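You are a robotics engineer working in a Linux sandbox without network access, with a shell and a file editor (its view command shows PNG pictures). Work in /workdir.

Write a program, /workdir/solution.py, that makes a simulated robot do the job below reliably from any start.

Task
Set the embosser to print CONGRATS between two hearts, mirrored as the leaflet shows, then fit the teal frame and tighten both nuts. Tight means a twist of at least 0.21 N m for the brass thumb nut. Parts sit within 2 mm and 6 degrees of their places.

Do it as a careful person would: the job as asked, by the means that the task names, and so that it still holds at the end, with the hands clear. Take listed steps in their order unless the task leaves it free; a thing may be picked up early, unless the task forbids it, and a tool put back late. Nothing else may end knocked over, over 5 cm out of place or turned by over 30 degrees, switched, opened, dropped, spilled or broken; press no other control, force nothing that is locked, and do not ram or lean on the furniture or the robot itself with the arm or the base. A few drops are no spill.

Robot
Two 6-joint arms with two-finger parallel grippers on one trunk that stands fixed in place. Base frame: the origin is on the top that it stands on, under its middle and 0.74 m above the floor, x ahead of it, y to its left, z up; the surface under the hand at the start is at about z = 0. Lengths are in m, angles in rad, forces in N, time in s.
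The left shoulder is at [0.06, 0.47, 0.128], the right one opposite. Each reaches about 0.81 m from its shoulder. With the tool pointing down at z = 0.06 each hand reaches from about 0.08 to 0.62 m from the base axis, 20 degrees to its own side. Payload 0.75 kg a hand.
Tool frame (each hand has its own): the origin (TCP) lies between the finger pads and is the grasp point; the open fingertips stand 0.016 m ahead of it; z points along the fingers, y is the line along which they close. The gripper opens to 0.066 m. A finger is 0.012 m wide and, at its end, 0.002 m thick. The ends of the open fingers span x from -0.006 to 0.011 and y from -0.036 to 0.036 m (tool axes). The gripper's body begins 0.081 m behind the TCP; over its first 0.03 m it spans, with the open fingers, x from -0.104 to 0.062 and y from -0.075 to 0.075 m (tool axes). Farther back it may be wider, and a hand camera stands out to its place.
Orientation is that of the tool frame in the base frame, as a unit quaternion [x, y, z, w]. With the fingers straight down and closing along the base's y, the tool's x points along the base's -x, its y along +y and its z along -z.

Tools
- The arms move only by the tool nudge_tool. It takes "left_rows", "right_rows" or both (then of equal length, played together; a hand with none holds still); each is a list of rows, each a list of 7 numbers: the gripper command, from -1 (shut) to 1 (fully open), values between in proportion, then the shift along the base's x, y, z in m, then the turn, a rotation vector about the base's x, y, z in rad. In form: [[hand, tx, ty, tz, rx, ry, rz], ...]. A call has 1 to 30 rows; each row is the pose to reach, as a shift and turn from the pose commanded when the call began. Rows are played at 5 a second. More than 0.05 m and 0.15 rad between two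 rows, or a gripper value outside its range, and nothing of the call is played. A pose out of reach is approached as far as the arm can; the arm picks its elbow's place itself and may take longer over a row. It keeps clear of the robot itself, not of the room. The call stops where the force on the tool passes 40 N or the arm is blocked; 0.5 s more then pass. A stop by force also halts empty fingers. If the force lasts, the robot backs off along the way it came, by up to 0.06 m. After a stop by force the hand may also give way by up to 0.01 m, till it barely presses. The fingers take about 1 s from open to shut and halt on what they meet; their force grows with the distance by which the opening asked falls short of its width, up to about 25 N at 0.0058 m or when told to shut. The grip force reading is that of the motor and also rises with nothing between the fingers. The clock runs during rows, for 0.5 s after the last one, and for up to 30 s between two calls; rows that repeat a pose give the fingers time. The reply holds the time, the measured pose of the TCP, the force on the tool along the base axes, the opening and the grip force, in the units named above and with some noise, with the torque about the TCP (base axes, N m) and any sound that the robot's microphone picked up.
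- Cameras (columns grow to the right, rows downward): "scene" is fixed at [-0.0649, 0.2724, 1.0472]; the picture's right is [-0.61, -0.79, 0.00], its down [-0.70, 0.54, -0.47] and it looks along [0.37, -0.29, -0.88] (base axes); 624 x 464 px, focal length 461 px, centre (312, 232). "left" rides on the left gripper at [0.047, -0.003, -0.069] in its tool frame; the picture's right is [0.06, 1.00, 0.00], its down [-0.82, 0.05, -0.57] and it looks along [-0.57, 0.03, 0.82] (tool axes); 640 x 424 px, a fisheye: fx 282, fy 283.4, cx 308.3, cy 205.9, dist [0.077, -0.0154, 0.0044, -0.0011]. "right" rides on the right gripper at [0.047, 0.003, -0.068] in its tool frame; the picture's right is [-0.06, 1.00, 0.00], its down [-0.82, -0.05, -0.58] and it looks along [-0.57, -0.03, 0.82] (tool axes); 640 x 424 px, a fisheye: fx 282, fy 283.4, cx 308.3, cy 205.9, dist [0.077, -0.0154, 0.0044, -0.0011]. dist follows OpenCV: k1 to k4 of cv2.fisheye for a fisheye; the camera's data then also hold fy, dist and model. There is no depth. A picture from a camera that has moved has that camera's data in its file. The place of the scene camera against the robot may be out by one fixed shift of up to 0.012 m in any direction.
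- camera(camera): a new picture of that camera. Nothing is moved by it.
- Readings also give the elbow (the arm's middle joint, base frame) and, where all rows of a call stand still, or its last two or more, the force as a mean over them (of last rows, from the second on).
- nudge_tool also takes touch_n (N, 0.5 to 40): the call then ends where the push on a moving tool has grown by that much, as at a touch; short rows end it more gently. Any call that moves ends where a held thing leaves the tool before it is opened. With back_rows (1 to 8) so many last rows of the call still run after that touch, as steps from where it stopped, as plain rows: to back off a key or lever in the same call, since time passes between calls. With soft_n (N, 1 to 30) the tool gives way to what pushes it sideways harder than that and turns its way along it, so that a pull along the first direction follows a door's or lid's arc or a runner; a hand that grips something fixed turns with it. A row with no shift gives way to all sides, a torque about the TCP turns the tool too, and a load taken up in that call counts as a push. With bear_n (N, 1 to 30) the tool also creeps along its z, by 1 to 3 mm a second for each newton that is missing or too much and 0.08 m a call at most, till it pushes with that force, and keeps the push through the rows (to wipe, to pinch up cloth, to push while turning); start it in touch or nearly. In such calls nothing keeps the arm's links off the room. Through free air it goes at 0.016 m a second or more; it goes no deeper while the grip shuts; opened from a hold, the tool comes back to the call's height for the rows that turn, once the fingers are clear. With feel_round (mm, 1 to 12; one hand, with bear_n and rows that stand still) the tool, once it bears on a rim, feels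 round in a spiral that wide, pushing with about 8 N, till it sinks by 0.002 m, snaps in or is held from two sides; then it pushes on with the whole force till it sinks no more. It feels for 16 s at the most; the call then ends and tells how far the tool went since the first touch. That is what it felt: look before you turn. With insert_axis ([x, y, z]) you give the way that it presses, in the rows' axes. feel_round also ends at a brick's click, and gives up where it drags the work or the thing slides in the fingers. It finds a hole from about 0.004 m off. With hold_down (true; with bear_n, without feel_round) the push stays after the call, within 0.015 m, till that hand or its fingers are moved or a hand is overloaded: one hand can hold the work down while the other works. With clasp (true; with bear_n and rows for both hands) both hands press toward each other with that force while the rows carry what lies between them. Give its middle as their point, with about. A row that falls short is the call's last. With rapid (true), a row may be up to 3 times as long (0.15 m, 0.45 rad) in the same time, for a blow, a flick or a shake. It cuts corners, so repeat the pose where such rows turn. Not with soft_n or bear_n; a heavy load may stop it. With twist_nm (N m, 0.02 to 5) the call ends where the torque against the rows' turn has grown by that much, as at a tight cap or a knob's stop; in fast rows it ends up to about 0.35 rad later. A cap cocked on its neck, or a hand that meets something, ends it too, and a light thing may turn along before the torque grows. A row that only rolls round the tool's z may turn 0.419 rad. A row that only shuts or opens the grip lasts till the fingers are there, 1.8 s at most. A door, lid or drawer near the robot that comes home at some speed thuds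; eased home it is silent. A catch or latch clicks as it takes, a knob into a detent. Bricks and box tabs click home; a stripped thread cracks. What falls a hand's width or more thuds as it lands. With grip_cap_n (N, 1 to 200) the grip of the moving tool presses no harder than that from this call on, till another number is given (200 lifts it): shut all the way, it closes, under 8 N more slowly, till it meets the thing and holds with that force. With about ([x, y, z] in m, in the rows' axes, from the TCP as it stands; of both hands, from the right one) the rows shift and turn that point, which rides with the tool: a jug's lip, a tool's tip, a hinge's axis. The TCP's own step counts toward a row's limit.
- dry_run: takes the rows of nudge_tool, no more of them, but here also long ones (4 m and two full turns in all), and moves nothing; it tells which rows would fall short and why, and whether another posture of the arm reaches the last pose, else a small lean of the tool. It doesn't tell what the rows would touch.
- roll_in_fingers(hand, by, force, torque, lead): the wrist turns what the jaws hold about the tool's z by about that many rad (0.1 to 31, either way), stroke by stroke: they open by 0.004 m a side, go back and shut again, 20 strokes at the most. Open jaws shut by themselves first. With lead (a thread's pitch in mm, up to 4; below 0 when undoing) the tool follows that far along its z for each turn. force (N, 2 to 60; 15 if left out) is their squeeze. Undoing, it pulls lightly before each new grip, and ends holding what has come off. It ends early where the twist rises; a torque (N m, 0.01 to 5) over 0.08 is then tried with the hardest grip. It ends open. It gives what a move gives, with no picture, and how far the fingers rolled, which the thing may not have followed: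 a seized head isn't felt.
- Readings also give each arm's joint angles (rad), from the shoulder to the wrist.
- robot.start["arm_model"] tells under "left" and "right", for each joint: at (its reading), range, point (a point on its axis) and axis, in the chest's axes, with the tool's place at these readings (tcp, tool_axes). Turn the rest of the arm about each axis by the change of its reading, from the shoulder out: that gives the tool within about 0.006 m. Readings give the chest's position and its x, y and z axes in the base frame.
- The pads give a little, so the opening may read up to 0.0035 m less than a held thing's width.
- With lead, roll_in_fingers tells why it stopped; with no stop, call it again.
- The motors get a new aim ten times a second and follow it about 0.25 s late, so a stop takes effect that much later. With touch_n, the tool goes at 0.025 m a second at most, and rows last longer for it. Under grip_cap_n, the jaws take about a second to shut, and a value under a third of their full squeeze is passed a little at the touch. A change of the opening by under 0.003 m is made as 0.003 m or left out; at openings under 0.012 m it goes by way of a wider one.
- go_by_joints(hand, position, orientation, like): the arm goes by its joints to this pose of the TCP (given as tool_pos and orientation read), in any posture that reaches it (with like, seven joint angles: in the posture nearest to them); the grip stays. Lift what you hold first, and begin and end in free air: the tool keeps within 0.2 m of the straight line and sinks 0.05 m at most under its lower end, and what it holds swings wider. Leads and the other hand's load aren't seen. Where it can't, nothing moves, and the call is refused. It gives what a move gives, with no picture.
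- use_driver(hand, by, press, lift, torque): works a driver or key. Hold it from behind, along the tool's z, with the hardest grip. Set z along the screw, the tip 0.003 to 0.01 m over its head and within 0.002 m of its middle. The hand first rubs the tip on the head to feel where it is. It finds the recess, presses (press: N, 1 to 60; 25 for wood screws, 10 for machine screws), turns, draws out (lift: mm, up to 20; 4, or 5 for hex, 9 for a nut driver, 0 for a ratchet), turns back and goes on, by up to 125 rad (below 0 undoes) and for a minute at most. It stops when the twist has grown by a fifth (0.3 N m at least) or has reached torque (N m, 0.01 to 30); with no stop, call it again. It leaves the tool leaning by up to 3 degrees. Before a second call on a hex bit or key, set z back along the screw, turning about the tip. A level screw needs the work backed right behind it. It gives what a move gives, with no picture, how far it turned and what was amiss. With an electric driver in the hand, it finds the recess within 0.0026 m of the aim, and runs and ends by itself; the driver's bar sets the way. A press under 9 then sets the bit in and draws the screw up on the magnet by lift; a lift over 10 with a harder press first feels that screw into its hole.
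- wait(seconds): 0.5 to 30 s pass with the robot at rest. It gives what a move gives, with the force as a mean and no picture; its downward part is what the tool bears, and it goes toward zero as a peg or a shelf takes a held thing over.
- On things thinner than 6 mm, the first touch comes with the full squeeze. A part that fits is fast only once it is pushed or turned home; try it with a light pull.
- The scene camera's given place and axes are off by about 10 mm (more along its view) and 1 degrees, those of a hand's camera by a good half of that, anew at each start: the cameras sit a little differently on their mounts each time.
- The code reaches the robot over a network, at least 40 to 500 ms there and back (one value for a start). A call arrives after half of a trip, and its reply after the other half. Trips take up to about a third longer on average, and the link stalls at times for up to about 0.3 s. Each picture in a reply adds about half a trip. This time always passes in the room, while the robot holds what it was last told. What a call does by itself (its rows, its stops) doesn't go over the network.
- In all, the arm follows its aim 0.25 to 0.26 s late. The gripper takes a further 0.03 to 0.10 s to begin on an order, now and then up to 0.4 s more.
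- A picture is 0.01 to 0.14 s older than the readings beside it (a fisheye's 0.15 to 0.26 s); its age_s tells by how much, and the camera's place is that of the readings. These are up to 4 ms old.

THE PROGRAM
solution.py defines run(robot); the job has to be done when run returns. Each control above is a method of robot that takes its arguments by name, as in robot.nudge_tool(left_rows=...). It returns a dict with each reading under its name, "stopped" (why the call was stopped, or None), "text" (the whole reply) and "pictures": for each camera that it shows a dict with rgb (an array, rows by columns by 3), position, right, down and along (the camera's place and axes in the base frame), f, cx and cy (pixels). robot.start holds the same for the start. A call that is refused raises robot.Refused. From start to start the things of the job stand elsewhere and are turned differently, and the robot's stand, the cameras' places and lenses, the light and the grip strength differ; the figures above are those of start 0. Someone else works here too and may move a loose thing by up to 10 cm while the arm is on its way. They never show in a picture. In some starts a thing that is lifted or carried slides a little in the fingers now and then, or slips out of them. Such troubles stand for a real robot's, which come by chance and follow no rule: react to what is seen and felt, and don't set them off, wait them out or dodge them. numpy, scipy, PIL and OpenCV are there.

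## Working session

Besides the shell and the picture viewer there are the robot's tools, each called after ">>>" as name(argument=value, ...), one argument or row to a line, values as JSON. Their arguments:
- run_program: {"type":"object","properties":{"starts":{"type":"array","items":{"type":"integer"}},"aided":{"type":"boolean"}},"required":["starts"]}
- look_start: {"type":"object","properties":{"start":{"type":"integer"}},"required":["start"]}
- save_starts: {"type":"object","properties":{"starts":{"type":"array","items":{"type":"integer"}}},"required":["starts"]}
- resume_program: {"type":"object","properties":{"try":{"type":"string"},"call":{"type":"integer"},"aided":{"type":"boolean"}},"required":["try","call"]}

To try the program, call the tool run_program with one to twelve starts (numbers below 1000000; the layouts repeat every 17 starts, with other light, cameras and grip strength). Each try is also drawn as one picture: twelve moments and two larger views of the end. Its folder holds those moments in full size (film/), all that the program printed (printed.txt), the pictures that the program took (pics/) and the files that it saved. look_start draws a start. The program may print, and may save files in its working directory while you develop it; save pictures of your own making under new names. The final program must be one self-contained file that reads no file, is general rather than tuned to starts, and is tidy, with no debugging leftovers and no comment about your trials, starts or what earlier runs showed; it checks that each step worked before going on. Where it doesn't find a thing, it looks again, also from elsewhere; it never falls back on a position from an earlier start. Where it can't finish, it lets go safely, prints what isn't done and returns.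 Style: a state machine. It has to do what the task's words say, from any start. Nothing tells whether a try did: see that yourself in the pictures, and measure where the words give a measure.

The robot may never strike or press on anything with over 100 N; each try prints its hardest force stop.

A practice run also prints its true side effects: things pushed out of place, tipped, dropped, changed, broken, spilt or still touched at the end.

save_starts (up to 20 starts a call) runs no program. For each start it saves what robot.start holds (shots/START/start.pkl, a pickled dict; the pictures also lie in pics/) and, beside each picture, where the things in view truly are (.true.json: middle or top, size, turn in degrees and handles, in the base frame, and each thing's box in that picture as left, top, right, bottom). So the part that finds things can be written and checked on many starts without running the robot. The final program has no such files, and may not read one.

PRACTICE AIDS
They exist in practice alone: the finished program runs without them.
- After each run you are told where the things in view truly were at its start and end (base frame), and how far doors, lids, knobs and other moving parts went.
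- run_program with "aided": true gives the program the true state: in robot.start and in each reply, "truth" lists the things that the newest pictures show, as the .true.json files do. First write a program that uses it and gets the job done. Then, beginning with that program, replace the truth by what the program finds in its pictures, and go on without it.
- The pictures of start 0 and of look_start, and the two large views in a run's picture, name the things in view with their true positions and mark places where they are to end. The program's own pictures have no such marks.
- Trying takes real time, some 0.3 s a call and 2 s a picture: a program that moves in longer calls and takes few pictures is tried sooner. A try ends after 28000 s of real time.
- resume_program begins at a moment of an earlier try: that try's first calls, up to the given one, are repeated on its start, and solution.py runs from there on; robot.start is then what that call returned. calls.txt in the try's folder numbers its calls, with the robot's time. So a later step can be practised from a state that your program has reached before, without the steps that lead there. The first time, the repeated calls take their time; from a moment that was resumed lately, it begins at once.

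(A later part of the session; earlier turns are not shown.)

View /workdir/dev/a.png

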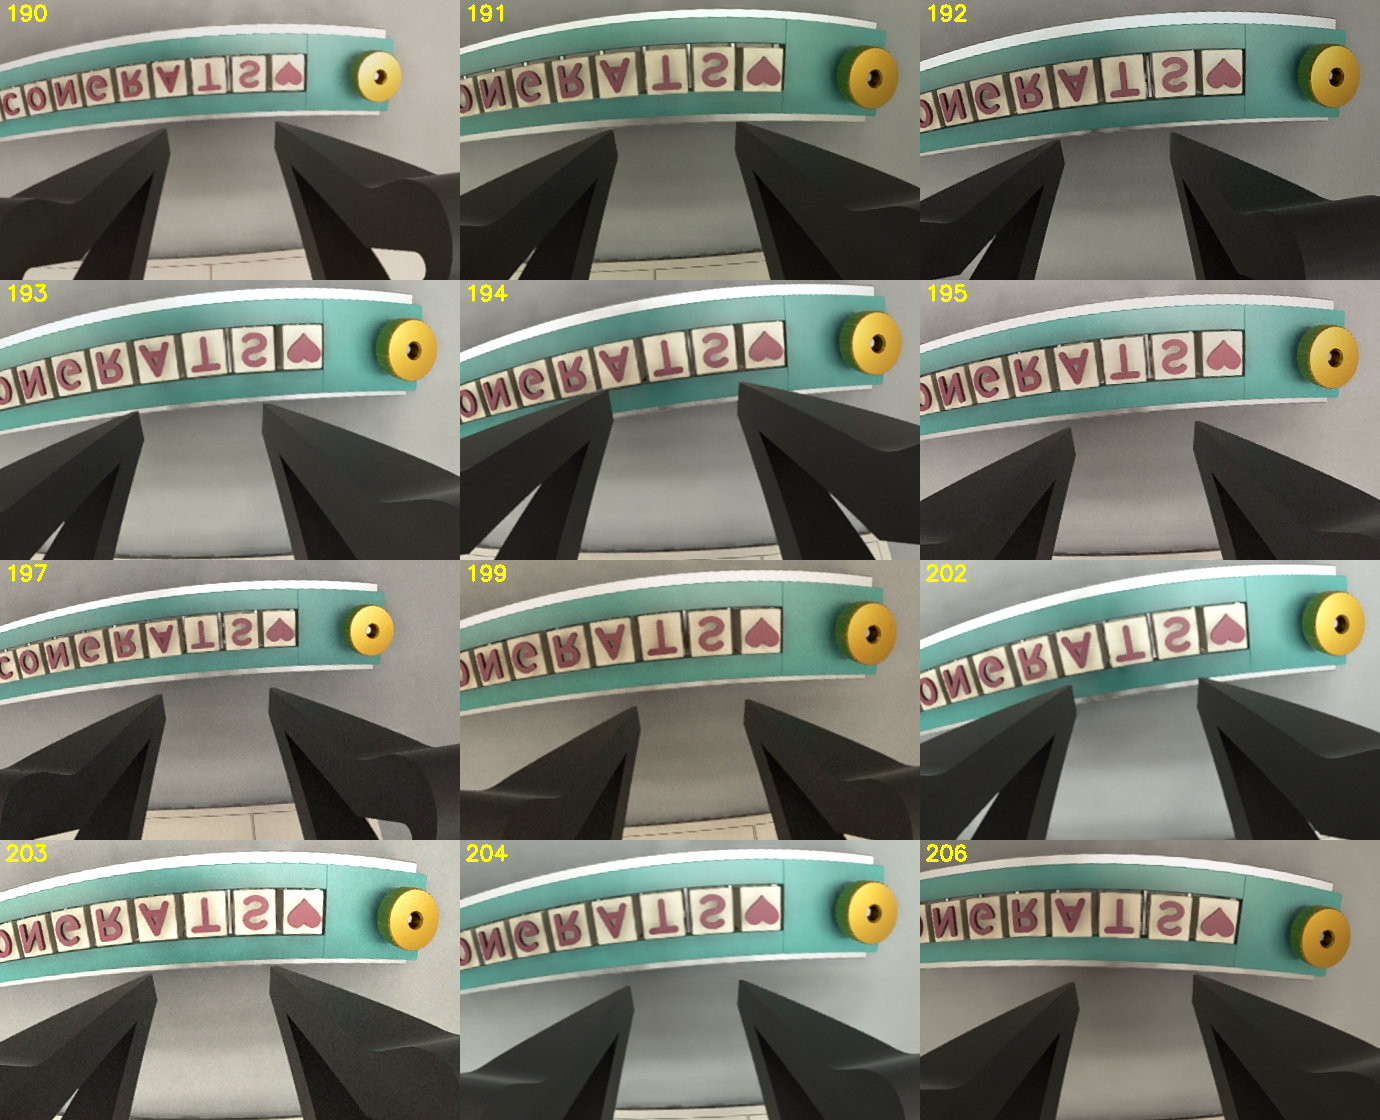

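>>> run_program(
  starts=[196,198,200,201,205,207,208,209,210,211],
  aided=false,
)

```text
start 196: the program ran to its end; ended at 1437 s after 641 calls; force stops 0; side effects: none; picture: runs/047_start196/film.png
truly, at the start (base frame, m): embosser rail middle [0.319, -0.169, 0.021], turned -88.0 degrees; heart tile middle [0.163, -0.049, 0.013], turned 27.0 degrees; letter c tile middle [0.187, -0.185, 0.013], turned 54.0 degrees; letter o tile middle [0.043, -0.204, 0.013], turned 0.0 degrees; letter n tile middle [0.232, -0.133, 0.013], turned 80.0 degrees; letter g tile middle [0.21, -0.08, 0.013], turned 63.0 degrees; letter r tile middle [0.144, -0.366, 0.013], turned -46.0 degrees; letter a tile middle [0.194, 0.059, 0.013], turned 13.0 degrees; letter t tile middle [0.181, -0.246, 0.013], turned -158.0 degrees; letter s tile middle [0.236, 0.035, 0.013], turned -157.0 degrees; heart tile middle [0.211, -0.473, 0.013], turned 116.0 degrees; clamp frame middle [0.4, -0.189, 0.005], turned -91.0 degrees; brass thumb nut middle [0.307, 0.069, 0.009], turned 85.0 degrees; brass thumb nut middle [0.414, -0.405, 0.009], turned 115.0 degrees; paper crimper leaflet middle [0.539, 0.425, 0.133], turned -90.0 degrees; idle roller middle [0.379, 0.604, 0.061], turned -90.0 degrees
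truly, at the end (base frame, m): embosser rail middle [0.317, -0.168, 0.021], turned -88.0 degrees; heart tile middle [0.32, -0.262, 0.027], turned -88.0 degrees; letter c tile middle [0.32, -0.241, 0.027], turned -88.0 degrees; letter o tile middle [0.318, -0.221, 0.027], turned -88.0 degrees; letter n tile middle [0.317, -0.2, 0.027], turned 92.0 degrees; letter g tile middle [0.317, -0.179, 0.027], turned -88.0 degrees; letter r tile middle [0.316, -0.158, 0.027], turned -88.0 degrees; letter a tile middle [0.315, -0.137, 0.027], turned -88.0 degrees; letter t tile middle [0.314, -0.116, 0.027], turned -88.0 degrees; letter s tile middle [0.313, -0.095, 0.027], turned 92.0 degrees; heart tile middle [0.313, -0.074, 0.027], turned -88.0 degrees; clamp frame middle [0.316, -0.167, 0.025], turned -88.0 degrees; brass thumb nut middle [0.311, -0.025, 0.039], turned 11.0 degrees; brass thumb nut middle [0.322, -0.311, 0.039], turned -65.0 degrees; letter p tile middle [0.343, -0.4, 0.013], turned -97.0 degrees; paper crimper leaflet middle [0.539, 0.425, 0.133], turned -90.0 degrees
truly, parts that move: pink fudge box inner wall turns from 90 (shut) to 0 (open) degrees: -0 at the start, -0 to -0 on the way, -0 at the end; pink fudge box wall top turns from 90 (shut) to 0 (open) degrees: -0 at the start, -0 to -0 on the way, -0 at the end
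the right nut holds a twist of 0.28 N m
the left nut holds a twist of 0.28 N m
the job is done

start 198: the program ran to its end; ended at 1415 s after 564 calls; force stops 0; side effects: none; picture: runs/047_start198/film.png
truly, at the start (base frame, m): embosser rail middle [0.365, -0.081, 0.021], turned 94.0 degrees; heart tile middle [0.134, -0.093, 0.013], turned -25.0 degrees; letter c tile middle [0.219, -0.224, 0.013], turned -35.0 degrees; letter o tile middle [0.296, -0.106, 0.013], turned 154.0 degrees; letter n tile middle [0.327, 0.129, 0.013], turned 178.0 degrees; letter g tile middle [0.276, -0.209, 0.013], turned -57.0 degrees; letter r tile middle [0.221, -0.344, 0.013], turned -157.0 degrees; letter a tile middle [0.268, -0.409, 0.013], turned -19.0 degrees; letter t tile middle [0.388, -0.355, 0.013], turned 136.0 degrees; letter s tile middle [0.256, -0.019, 0.013], turned -146.0 degrees; heart tile middle [0.196, -0.109, 0.013], turned 37.0 degrees; clamp frame middle [0.477, -0.122, 0.005], turned -96.0 degrees; brass thumb nut middle [0.585, 0.172, 0.009], turned -168.0 degrees; brass thumb nut middle [0.503, -0.414, 0.009], turned 92.0 degrees; letter p tile middle [0.443, -0.35, 0.013], turned -97.0 degrees; letter e tile middle [0.288, -0.265, 0.013], turned -86.0 degrees
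truly, at the end (base frame, m): embosser rail middle [0.366, -0.081, 0.021], turned 92.0 degrees; heart tile middle [0.362, 0.013, 0.027], turned -87.0 degrees; letter c tile middle [0.369, -0.155, 0.027], turned -88.0 degrees; letter o tile middle [0.368, -0.133, 0.027], turned 93.0 degrees; letter n tile middle [0.367, -0.113, 0.027], turned 92.0 degrees; letter g tile middle [0.366, -0.092, 0.027], turned -87.0 degrees; letter r tile middle [0.365, -0.071, 0.027], turned -88.0 degrees; letter a tile middle [0.364, -0.05, 0.027], turned -88.0 degrees; letter t tile middle [0.363, -0.029, 0.027], turned -88.0 degrees; letter s tile middle [0.362, -0.008, 0.027], turned 92.0 degrees; heart tile middle [0.37, -0.176, 0.027], turned -88.0 degrees; clamp frame middle [0.366, -0.081, 0.025], turned -88.0 degrees; brass thumb nut middle [0.36, 0.061, 0.039], turned 72.0 degrees; brass thumb nut middle [0.372, -0.224, 0.039], turned -90.0 degrees; steel thumb nut middle [0.333, 0.335, 0.009], turned 90.0 degrees; brass bush middle [0.417, 0.296, 0.027], turned -90.0 degrees
truly, parts that move: pink fudge box inner wall turns from 90 (shut) to 0 (open) degrees: -0 at the start, -0 to -0 on the way, -0 at the end; pink fudge box wall top turns from 90 (shut) to 0 (open) degrees: -0 at the start, -0 to -0 on the way, -0 at the end
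the right nut holds a twist of 0.28 N m
the left nut holds a twist of 0.28 N m
the job is done

start 200: the program ran to its end; ended at 1351 s after 602 calls; force stops 0; side effects: none; picture: runs/047_start200/film.png
truly, at the start (base frame, m): embosser rail middle [0.323, -0.154, 0.021], turned -92.0 degrees; heart tile middle [0.323, 0.053, 0.013], turned -108.0 degrees; letter c tile middle [0.025, -0.094, 0.013], turned 75.0 degrees; letter o tile middle [0.361, -0.503, 0.013], turned 84.0 degrees; letter n tile middle [0.244, 0.07, 0.013], turned -114.0 degrees; letter g tile middle [0.202, -0.225, 0.013], turned 70.0 degrees; letter r tile middle [0.2, -0.447, 0.013], turned -161.0 degrees; letter a tile middle [0.385, -0.439, 0.013], turned -107.0 degrees; letter t tile middle [0.25, -0.216, 0.013], turned 76.0 degrees; letter s tile middle [0.233, -0.073, 0.013], turned 91.0 degrees; heart tile middle [0.161, -0.158, 0.013], turned 40.0 degrees; clamp frame middle [0.393, -0.145, 0.005], turned -90.0 degrees; brass thumb nut middle [0.464, 0.12, 0.009], turned 7.0 degrees; brass thumb nut middle [0.411, -0.361, 0.009], turned 76.0 degrees; paper crimper leaflet middle [0.539, 0.475, 0.133], turned -90.0 degrees; hand wheel middle [0.403, 0.475, 0.014], turned 90.0 degrees
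truly, at the end (base frame, m): embosser rail middle [0.321, -0.153, 0.021], turned -92.0 degrees; heart tile middle [0.325, -0.059, 0.027], turned -92.0 degrees; letter c tile middle [0.318, -0.226, 0.027], turned -92.0 degrees; letter o tile middle [0.319, -0.205, 0.027], turned 88.0 degrees; letter n tile middle [0.32, -0.184, 0.027], turned 88.0 degrees; letter g tile middle [0.321, -0.164, 0.027], turned -92.0 degrees; letter r tile middle [0.322, -0.143, 0.027], turned -92.0 degrees; letter a tile middle [0.323, -0.122, 0.027], turned -92.0 degrees; letter t tile middle [0.323, -0.101, 0.027], turned -92.0 degrees; letter s tile middle [0.324, -0.08, 0.027], turned 88.0 degrees; heart tile middle [0.318, -0.247, 0.027], turned -92.0 degrees; clamp frame middle [0.321, -0.153, 0.025], turned 88.0 degrees; brass thumb nut middle [0.327, -0.01, 0.039], turned -113.0 degrees; brass thumb nut middle [0.316, -0.296, 0.039], turned -113.0 degrees; hand wheel middle [0.403, 0.475, 0.014], turned 90.0 degrees; drive roller middle [0.379, 0.296, 0.068], turned -90.0 degrees
truly, parts that move: pink fudge box inner wall turns from 90 (shut) to 0 (open) degrees: -0 at the start, -0 to -0 on the way, -0 at the end
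the right nut holds a twist of 0.28 N m
the left nut holds a twist of 0.28 N m
the job is done

start 201: the program ran to its end; ended at 1576 s after 633 calls; force stops 0; side effects: none; picture: runs/047_start201/film.png
truly, at the start (base frame, m): embosser rail middle [0.295, -0.152, 0.021], turned -90.0 degrees; heart tile middle [0.161, -0.185, 0.013], turned -8.0 degrees; letter c tile middle [0.229, -0.344, 0.013], turned 136.0 degrees; letter o tile middle [0.217, -0.181, 0.013], turned 24.0 degrees; letter n tile middle [0.187, 0.06, 0.013], turned 120.0 degrees; letter g tile middle [0.424, 0.093, 0.013], turned 23.0 degrees; letter r tile middle [0.189, -0.131, 0.013], turned -25.0 degrees; letter a tile middle [0.22, -0.035, 0.013], turned -98.0 degrees; letter t tile middle [0.162, -0.36, 0.013], turned 125.0 degrees; letter s tile middle [0.146, -0.012, 0.013], turned 141.0 degrees; heart tile middle [0.388, 0.138, 0.013], turned -110.0 degrees; clamp frame middle [0.398, -0.163, 0.005], turned -88.0 degrees; brass thumb nut middle [0.287, 0.092, 0.009], turned 128.0 degrees; brass thumb nut middle [0.395, -0.398, 0.009], turned -142.0 degrees; spacer sleeve middle [0.379, 0.234, 0.066], turned -90.0 degrees; brass bush middle [0.317, 0.234, 0.027], turned -90.0 degrees
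truly, at the end (base frame, m): embosser rail middle [0.296, -0.155, 0.021], turned -91.0 degrees; heart tile middle [0.294, -0.249, 0.027], turned -91.0 degrees; letter c tile middle [0.295, -0.228, 0.027], turned -91.0 degrees; letter o tile middle [0.295, -0.207, 0.027], turned -91.0 degrees; letter n tile middle [0.295, -0.186, 0.027], turned 89.0 degrees; letter g tile middle [0.295, -0.165, 0.027], turned -91.0 degrees; letter r tile middle [0.296, -0.144, 0.027], turned -91.0 degrees; letter a tile middle [0.296, -0.123, 0.027], turned -91.0 degrees; letter t tile middle [0.296, -0.102, 0.027], turned -91.0 degrees; letter s tile middle [0.296, -0.081, 0.027], turned 89.0 degrees; heart tile middle [0.297, -0.06, 0.027], turned -90.0 degrees; clamp frame middle [0.296, -0.155, 0.025], turned -90.0 degrees; brass thumb nut middle [0.297, -0.012, 0.039], turned 110.0 degrees; brass thumb nut middle [0.294, -0.298, 0.039], turned -28.0 degrees; drive roller middle [0.379, 0.296, 0.068], turned -90.0 degrees; bearing plate middle [0.193, 0.475, 0.005], turned -90.0 degrees
truly, parts that move: pink fudge box inner wall turns from 90 (shut) to 0 (open) degrees: -0 at the start, -0 to -0 on the way, -0 at the end; pink fudge box wall top turns from 90 (shut) to 0 (open) degrees: -0 at the start, -0 to -0 on the way, -0 at the end
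the right nut holds a twist of 0.28 N m
the left nut holds a twist of 0.28 N m
the job is done

start 205: the program ran to its end; ended at 1345 s after 590 calls; force stops 0; side effects: none; picture: runs/047_start205/film.png
truly, at the start (base frame, m): embosser rail middle [0.301, -0.098, 0.021], turned -95.0 degrees; heart tile middle [0.181, 0.106, 0.013], turned 96.0 degrees; letter c tile middle [0.134, -0.292, 0.013], turned 25.0 degrees; letter o tile middle [0.195, -0.187, 0.013], turned -36.0 degrees; letter n tile middle [0.202, -0.02, 0.013], turned -112.0 degrees; letter g tile middle [0.16, 0.061, 0.013], turned -6.0 degrees; letter r tile middle [0.431, -0.469, 0.013], turned 11.0 degrees; letter a tile middle [0.161, -0.139, 0.013], turned -134.0 degrees; letter t tile middle [0.377, -0.477, 0.013], turned 66.0 degrees; letter s tile middle [0.174, -0.093, 0.013], turned -167.0 degrees; heart tile middle [0.27, 0.139, 0.013], turned 31.0 degrees; clamp frame middle [0.387, -0.123, 0.005], turned -88.0 degrees; brass thumb nut middle [0.398, 0.092, 0.009], turned 82.0 degrees; brass thumb nut middle [0.404, -0.379, 0.009], turned -153.0 degrees; letter p tile middle [0.343, -0.35, 0.013], turned -97.0 degrees; spacer sleeve middle [0.379, 0.234, 0.066], turned -90.0 degrees
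truly, at the end (base frame, m): embosser rail middle [0.301, -0.099, 0.021], turned -96.0 degrees; heart tile middle [0.291, -0.193, 0.027], turned -96.0 degrees; letter c tile middle [0.293, -0.172, 0.027], turned -96.0 degrees; letter o tile middle [0.295, -0.151, 0.027], turned -96.0 degrees; letter n tile middle [0.297, -0.13, 0.027], turned 84.0 degrees; letter g tile middle [0.3, -0.109, 0.027], turned -96.0 degrees; letter r tile middle [0.302, -0.089, 0.027], turned -96.0 degrees; letter a tile middle [0.304, -0.067, 0.027], turned -96.0 degrees; letter t tile middle [0.306, -0.047, 0.027], turned -96.0 degrees; letter s tile middle [0.308, -0.026, 0.027], turned 84.0 degrees; heart tile middle [0.311, -0.005, 0.027], turned -96.0 degrees; clamp frame middle [0.301, -0.098, 0.025], turned -96.0 degrees; brass thumb nut middle [0.316, 0.043, 0.039], turned 17.0 degrees; brass thumb nut middle [0.286, -0.241, 0.039], turned -3.0 degrees; hand wheel middle [0.403, 0.475, 0.014], turned 90.0 degrees; drive roller middle [0.379, 0.296, 0.068], turned -90.0 degrees
truly, parts that move: pink fudge box inner wall turns from 90 (shut) to 0 (open) degrees: -0 at the start, -0 to -0 on the way, -0 at the end; pink fudge box left front ear turns from 90 (shut) to 0 (open) degrees: -0 at the start, -0 to -0 on the way, -0 at the end
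GRASP: the fingers did not close on the part for tile 1 (heart)
the right nut holds a twist of 0.26 N m
the left nut holds a twist of 0.28 N m
the job is done

start 207: the program ran to its end; ended at 963 s after 370 calls; force stops 0; side effects: none; picture: runs/047_start207/film.png
truly, at the start (base frame, m): embosser rail middle [0.401, -0.125, 0.021], turned -90.0 degrees; heart tile middle [0.32, -0.114, 0.013], turned 168.0 degrees; letter c tile middle [0.381, -0.322, 0.013], turned -175.0 degrees; letter o tile middle [0.306, -0.169, 0.013], turned 26.0 degrees; letter n tile middle [0.377, 0.1, 0.013], turned 95.0 degrees; letter g tile middle [0.345, 0.147, 0.013], turned -51.0 degrees; letter r tile middle [0.298, -0.39, 0.013], turned -135.0 degrees; letter a tile middle [0.196, -0.346, 0.013], turned 24.0 degrees; letter t tile middle [0.555, -0.428, 0.013], turned -40.0 degrees; letter s tile middle [0.195, 0.007, 0.013], turned -178.0 degrees; heart tile middle [0.213, -0.269, 0.013], turned -89.0 degrees; clamp frame middle [0.5, -0.161, 0.005], turned -93.0 degrees; brass thumb nut middle [0.5, 0.039, 0.009], turned 137.0 degrees; brass thumb nut middle [0.613, -0.379, 0.009], turned 78.0 degrees; letter e tile middle [0.288, -0.265, 0.013], turned -86.0 degrees; letter p tile middle [0.443, -0.35, 0.013], turned -97.0 degrees
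truly, at the end (base frame, m): embosser rail middle [0.401, -0.125, 0.021], turned -90.0 degrees; heart tile middle [0.402, -0.22, 0.027], turned -90.0 degrees; letter c tile middle [0.401, -0.199, 0.027], turned -89.0 degrees; letter o tile middle [0.401, -0.178, 0.027], turned -89.0 degrees; letter n tile middle [0.401, -0.156, 0.027], turned -90.0 degrees; letter g tile middle [0.401, -0.136, 0.027], turned -90.0 degrees; letter r tile middle [0.4, -0.114, 0.027], turned -90.0 degrees; letter a tile middle [0.4, -0.094, 0.027], turned -90.0 degrees; letter t tile middle [0.401, -0.072, 0.027], turned -90.0 degrees; letter s tile middle [0.4, -0.052, 0.027], turned -90.0 degrees; heart tile middle [0.4, -0.032, 0.029], turned -90.0 degrees; clamp frame middle [0.5, -0.161, 0.005], turned -93.0 degrees; brass thumb nut middle [0.5, 0.039, 0.009], turned 137.0 degrees; brass thumb nut middle [0.613, -0.379, 0.009], turned 78.0 degrees; steel thumb nut middle [0.333, 0.335, 0.009], turned 90.0 degrees; brass bush middle [0.417, 0.296, 0.027], turned -90.0 degrees
truly, parts that move: pink fudge box inner wall turns from 90 (shut) to 0 (open) degrees: -0 at the start, -0 to -0 on the way, -0 at the end; pink fudge box wall top turns from 90 (shut) to 0 (open) degrees: -0 at the start, -0 to -0 on the way, -0 at the end; pink fudge box left front ear turns from 90 (shut) to 0 (open) degrees: -0 at the start, -0 to -0 on the way, -0 at the end; pink fudge box right front ear turns from 90 (shut) to 0 (open) degrees: -0 at the start, -0 to -0 on the way, -0 at the end; pink fudge box right side turns from 90 (shut) to 0 (open) degrees: -0 at the start, -0 to -0 on the way, -0 at the end; pink fudge box front wall turns from 90 (shut) to 0 (open) degrees: -0 at the start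, -0 to -0 on the way, -0 at the end
not done: tile 10 (heart)
not done: the frame
not done: the right nut
not done: the left nut
not found: heart

start 208: the program ran to its end; ended at 1369 s after 618 calls; force stops 0; side effects: none; picture: runs/047_start208/film.png
truly, at the start (base frame, m): embosser rail middle [0.306, -0.111, 0.021], turned -90.0 degrees; heart tile middle [0.17, -0.013, 0.013], turned -70.0 degrees; letter c tile middle [0.346, -0.506, 0.013], turned -105.0 degrees; letter o tile middle [0.116, -0.335, 0.013], turned 176.0 degrees; letter n tile middle [0.225, -0.216, 0.013], turned -37.0 degrees; letter g tile middle [0.425, 0.165, 0.013], turned 170.0 degrees; letter r tile middle [0.13, -0.266, 0.013], turned -7.0 degrees; letter a tile middle [0.215, -0.166, 0.013], turned 62.0 degrees; letter t tile middle [0.231, -0.328, 0.013], turned 167.0 degrees; letter s tile middle [0.169, -0.069, 0.013], turned -146.0 degrees; heart tile middle [0.306, 0.117, 0.013], turned -130.0 degrees; clamp frame middle [0.393, -0.145, 0.005], turned -90.0 degrees; brass thumb nut middle [0.376, 0.089, 0.009], turned 16.0 degrees; brass thumb nut middle [0.284, -0.369, 0.009], turned 85.0 degrees; paper crimper leaflet middle [0.539, 0.475, 0.133], turned -90.0 degrees; hand wheel middle [0.403, 0.475, 0.014], turned 90.0 degrees
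truly, at the end (base frame, m): embosser rail middle [0.309, -0.112, 0.021], turned -91.0 degrees; heart tile middle [0.306, -0.206, 0.027], turned -91.0 degrees; letter c tile middle [0.307, -0.186, 0.027], turned -91.0 degrees; letter o tile middle [0.307, -0.164, 0.027], turned 89.0 degrees; letter n tile middle [0.308, -0.144, 0.027], turned -91.0 degrees; letter g tile middle [0.308, -0.123, 0.027], turned -91.0 degrees; letter r tile middle [0.309, -0.102, 0.027], turned -91.0 degrees; letter a tile middle [0.31, -0.081, 0.027], turned -91.0 degrees; letter t tile middle [0.31, -0.06, 0.027], turned -92.0 degrees; letter s tile middle [0.311, -0.039, 0.027], turned 89.0 degrees; heart tile middle [0.311, -0.018, 0.027], turned -92.0 degrees; clamp frame middle [0.309, -0.112, 0.025], turned -92.0 degrees; brass thumb nut middle [0.313, 0.031, 0.039], turned -52.0 degrees; brass thumb nut middle [0.305, -0.255, 0.039], turned -99.0 degrees; hand wheel middle [0.403, 0.475, 0.014], turned 90.0 degrees; drive roller middle [0.379, 0.296, 0.068], turned -90.0 degrees
truly, parts that move: pink fudge box inner wall turns from 90 (shut) to 0 (open) degrees: -0 at the start, -0 to -0 on the way, -0 at the end
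the right nut holds a twist of 0.28 N m
the left nut holds a twist of 0.28 N m
the job is done

start 209: the program ran to its end; ended at 1502 s after 644 calls; force stops 0; side effects: none; picture: runs/047_start209/film.png
truly, at the start (base frame, m): embosser rail middle [0.344, -0.213, 0.021], turned 92.0 degrees; heart tile middle [0.138, -0.164, 0.013], turned -142.0 degrees; letter c tile middle [0.303, -0.426, 0.013], turned 82.0 degrees; letter o tile middle [0.25, -0.557, 0.013], turned -41.0 degrees; letter n tile middle [0.253, -0.168, 0.013], turned -50.0 degrees; letter g tile middle [0.226, 0.041, 0.013], turned -110.0 degrees; letter r tile middle [0.198, -0.265, 0.013], turned -140.0 degrees; letter a tile middle [0.277, -0.089, 0.013], turned 146.0 degrees; letter t tile middle [0.32, -0.502, 0.013], turned -87.0 degrees; letter s tile middle [0.153, -0.106, 0.013], turned 108.0 degrees; heart tile middle [0.34, -0.002, 0.013], turned 93.0 degrees; clamp frame middle [0.455, -0.178, 0.005], turned -91.0 degrees; brass thumb nut middle [0.491, 0.113, 0.009], turned -20.0 degrees; brass thumb nut middle [0.467, -0.391, 0.009], turned 103.0 degrees; brass bush middle [0.367, 0.184, 0.027], turned -90.0 degrees; spacer sleeve middle [0.429, 0.184, 0.066], turned -90.0 degrees
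truly, at the end (base frame, m): embosser rail middle [0.338, -0.215, 0.021], turned 93.0 degrees; heart tile middle [0.333, -0.121, 0.027], turned -87.0 degrees; letter c tile middle [0.341, -0.288, 0.027], turned -87.0 degrees; letter o tile middle [0.34, -0.268, 0.027], turned -87.0 degrees; letter n tile middle [0.339, -0.247, 0.027], turned -86.0 degrees; letter g tile middle [0.338, -0.226, 0.027], turned -87.0 degrees; letter r tile middle [0.337, -0.205, 0.027], turned -87.0 degrees; letter a tile middle [0.336, -0.184, 0.027], turned -87.0 degrees; letter t tile middle [0.335, -0.163, 0.027], turned -87.0 degrees; letter s tile middle [0.334, -0.142, 0.027], turned 93.0 degrees; heart tile middle [0.342, -0.309, 0.027], turned -87.0 degrees; clamp frame middle [0.337, -0.215, 0.025], turned -87.0 degrees; brass thumb nut middle [0.331, -0.072, 0.039], turned 101.0 degrees; brass thumb nut middle [0.345, -0.358, 0.039], turned -49.0 degrees; bearing plate middle [0.243, 0.425, 0.005], turned -90.0 degrees; letter p tile middle [0.393, -0.4, 0.013], turned -97.0 degrees
truly, parts that move: pink fudge box inner wall turns from 90 (shut) to 0 (open) degrees: -0 at the start, -0 to -0 on the way, -0 at the end; pink fudge box wall top turns from 90 (shut) to 0 (open) degrees: -0 at the start, -0 to -0 on the way, -0 at the end
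the right nut holds a twist of 0.26 N m
the left nut holds a twist of 0.26 N m
the job is done

start 210: the program ran to its end; ended at 1386 s after 653 calls; force stops 0; side effects: none; picture: runs/047_start210/film.png
truly, at the start (base frame, m): embosser rail middle [0.411, -0.162, 0.021], turned -91.0 degrees; heart tile middle [0.176, 0.048, 0.013], turned 179.0 degrees; letter c tile middle [0.236, -0.315, 0.013], turned -162.0 degrees; letter o tile middle [0.5, -0.471, 0.013], turned 80.0 degrees; letter n tile middle [0.25, -0.123, 0.013], turned 101.0 degrees; letter g tile middle [0.335, 0.041, 0.013], turned 54.0 degrees; letter r tile middle [0.34, -0.142, 0.013], turned -88.0 degrees; letter a tile middle [0.289, -0.221, 0.013], turned -175.0 degrees; letter t tile middle [0.615, -0.417, 0.013], turned -29.0 degrees; letter s tile middle [0.157, -0.17, 0.013], turned 103.0 degrees; heart tile middle [0.297, -0.098, 0.013], turned -21.0 degrees; clamp frame middle [0.49, -0.124, 0.005], turned -88.0 degrees; brass thumb nut middle [0.388, 0.123, 0.009], turned 123.0 degrees; brass thumb nut middle [0.4, -0.49, 0.009], turned 60.0 degrees; letter e tile middle [0.288, -0.265, 0.013], turned -86.0 degrees; brass bush middle [0.417, 0.234, 0.027], turned -90.0 degrees
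truly, at the end (base frame, m): embosser rail middle [0.402, -0.164, 0.021], turned -89.0 degrees; heart tile middle [0.4, -0.07, 0.027], turned -89.0 degrees; letter c tile middle [0.403, -0.238, 0.027], turned -89.0 degrees; letter o tile middle [0.403, -0.217, 0.027], turned 91.0 degrees; letter n tile middle [0.402, -0.196, 0.027], turned 91.0 degrees; letter g tile middle [0.402, -0.175, 0.027], turned -89.0 degrees; letter r tile middle [0.402, -0.154, 0.027], turned -89.0 degrees; letter a tile middle [0.401, -0.133, 0.027], turned -89.0 degrees; letter t tile middle [0.401, -0.112, 0.027], turned -89.0 degrees; letter s tile middle [0.4, -0.091, 0.027], turned 91.0 degrees; heart tile middle [0.404, -0.259, 0.027], turned -89.0 degrees; clamp frame middle [0.401, -0.164, 0.025], turned -89.0 degrees; brass thumb nut middle [0.399, -0.021, 0.039], turned -57.0 degrees; brass thumb nut middle [0.405, -0.307, 0.039], turned -119.0 degrees; bearing plate middle [0.293, 0.475, 0.005], turned -90.0 degrees; steel thumb nut middle [0.333, 0.335, 0.009], turned 90.0 degrees
truly, parts that move: pink fudge box inner wall turns from 90 (shut) to 0 (open) degrees: -0 at the start, -0 to -0 on the way, -0 at the end; pink fudge box wall top turns from 90 (shut) to 0 (open) degrees: -0 at the start, -0 to -0 on the way, -0 at the end; pink fudge box left front ear turns from 90 (shut) to 0 (open) degrees: -0 at the start, -0 to -0 on the way, -0 at the end
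the right nut holds a twist of 0.28 N m
the left nut holds a twist of 0.28 N m
the job is done

start 211: the program ran to its end; ended at 1357 s after 642 calls; force stops 0; side effects: none; picture: runs/047_start211/film.png
truly, at the start (base frame, m): embosser rail middle [0.355, -0.181, 0.021], turned -84.0 degrees; heart tile middle [0.251, -0.18, 0.013], turned -143.0 degrees; letter c tile middle [0.211, -0.428, 0.013], turned -33.0 degrees; letter o tile middle [0.139, -0.213, 0.013], turned -131.0 degrees; letter n tile middle [0.182, 0.054, 0.013], turned 150.0 degrees; letter g tile middle [0.241, -0.006, 0.013], turned -6.0 degrees; letter r tile middle [0.306, -0.438, 0.013], turned 150.0 degrees; letter a tile middle [0.353, -0.456, 0.013], turned -148.0 degrees; letter t tile middle [0.497, -0.486, 0.013], turned -20.0 degrees; letter s tile middle [0.415, 0.099, 0.013], turned -122.0 degrees; heart tile middle [0.145, -0.132, 0.013], turned 14.0 degrees; clamp frame middle [0.443, -0.195, 0.005], turned -90.0 degrees; brass thumb nut middle [0.44, 0.003, 0.009], turned 176.0 degrees; brass thumb nut middle [0.408, -0.485, 0.009], turned 143.0 degrees; letter p tile middle [0.393, -0.4, 0.013], turned -97.0 degrees; letter e tile middle [0.238, -0.315, 0.013], turned -86.0 degrees
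truly, at the end (base frame, m): embosser rail middle [0.345, -0.184, 0.021], turned -82.0 degrees; heart tile middle [0.359, -0.277, 0.027], turned -82.0 degrees; letter c tile middle [0.356, -0.256, 0.027], turned -82.0 degrees; letter o tile middle [0.353, -0.236, 0.027], turned 98.0 degrees; letter n tile middle [0.35, -0.215, 0.027], turned 98.0 degrees; letter g tile middle [0.347, -0.194, 0.027], turned -82.0 degrees; letter r tile middle [0.344, -0.174, 0.027], turned -82.0 degrees; letter a tile middle [0.341, -0.153, 0.027], turned -82.0 degrees; letter t tile middle [0.338, -0.132, 0.027], turned -82.0 degrees; letter s tile middle [0.335, -0.112, 0.027], turned 98.0 degrees; heart tile middle [0.332, -0.091, 0.027], turned -82.0 degrees; clamp frame middle [0.345, -0.183, 0.025], turned -82.0 degrees; brass thumb nut middle [0.325, -0.042, 0.039], turned 145.0 degrees; brass thumb nut middle [0.365, -0.326, 0.039], turned -36.0 degrees; letter p tile middle [0.393, -0.4, 0.013], turned -97.0 degrees; letter e tile middle [0.238, -0.315, 0.013], turned -86.0 degrees
truly, parts that move: pink fudge box inner wall turns from 90 (shut) to 0 (open) degrees: -0 at the start, -0 to -0 on the way, -0 at the end
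the right nut holds a twist of 0.28 N m
GRASP: stopped in row 9 (left hand): the held thing left the tool; the commanded pose is now the measured one
the left nut holds a twist of 0.28 N m
the job is done
```

```bash
cd /workdir && tail -95 runs/047_start207/calls.txt | awk '{printf "%s:%s:%s ", $1,$2,substr($4,1,3)}'; echo; ls runs/047_start207/pics/*.png | tail -52 | xargs -n1 basename | tr '\n' ' '; python3 - <<'EOF'
import glob,cv2,numpy as np
fs=sorted(glob.glob('/workdir/runs/047_start207/pics/*.png'))[-48:]
ims=[]
for f in fs:
    im=cv2.resize(cv2.imread(f),(240,159),interpolation=cv2.INTER_AREA); cv2.putText(im,f.split('/')[-1][:5],(3,14),0,.5,(0,255,255),1); ims.append(im)
cv2.imwrite('/workdir/dev/a.png',np.vstack([np.hstack(ims[k:k+6]) for k in range(0,48,6)]))
EOF
```

```text
276:633.8:cam 277:640.6:nud 278:645.6:nud 279:645.7:cam 280:650.7:nud 281:650.8:cam 282:654.6:nud 283:654.7:cam 284:661.0:nud 285:667.2:nud 286:667.3:cam 287:674.0:nud 288:678.2:nud 289:678.3:cam 290:685.5:nud 291:685.6:cam 292:691.3:nud 293:691.4:cam 294:699.0:nud 295:701.1:nud 296:701.2:cam 297:708.3:nud 298:713.1:nud 299:713.2:cam 300:717.7:nud 301:717.9:cam 302:725.6:nud 303:725.8:cam 304:732.7:nud 305:732.8:cam 306:739.6:nud 307:745.8:nud 308:746.0:cam 309:751.2:nud 310:751.3:cam 311:754.4:nud 312:754.5:cam 313:762.2:nud 314:762.4:cam 315:770.5:nud 316:776.0:nud 317:776.1:cam 318:783.1:nud 319:783.3:cam 320:788.2:nud 321:794.1:nud 322:794.2:cam 323:800.5:nud 324:808.1:nud 325:812.7:nud 326:812.9:cam 327:821.1:nud 328:827.8:nud 329:827.9:cam 330:832.3:nud 331:832.4:cam 332:839.7:nud 333:843.8:nud 334:843.9:cam 335:848.5:nud 336:854.9:nud 337:855.0:cam 338:863.9:nud 339:866.3:nud 340:866.4:cam 341:871.3:nud 342:871.5:cam 343:876.4:nud 344:876.5:cam 345:881.0:nud 346:881.1:cam 347:886.3:nud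 348:891.1:nud 349:891.2:cam 350:896.6:nud 351:902.1:nud 352:902.3:cam 353:908.1:nud 354:908.2:cam 355:914.1:nud 356:914.2:cam 357:917.4:nud 358:917.5:cam 359:920.1:nud 360:920.3:cam 361:926.2:nud 362:931.7:nud 363:931.8:cam 364:938.2:nud 365:943.0:nud 366:943.1:cam 367:951.1:nud 368:955.3:nud 369:955.4:cam 370:962.8:nud 
259_right.png 266_right.png 269_right.png 277_right.png 279_right.png 288_right.png 291_right.png 298_right.png 300_right.png 307_right.png 309_right.png 312_right.png 314_right.png 317_left.png 319_left.png 323_right.png 325_right.png 327_right.png 330_left.png 334_right.png 336_right.png 338_right.png 341_right.png 344_left.png 347_left.png 349_left.png 351_left.png 354_right.png 356_right.png 358_right.png 361_right.png 364_right.png 366_right.png 369_left.png 374_right.png 377_right.png 379_right.png 382_left.png 386_right.png 389_right.png 391_right.png 393_right.png 395_right.png 398_left.png 402_right.png 404_right.png 406_right.png 408_right.png 410_right.png 413_left.png 416_right.png 420_right.png 
```

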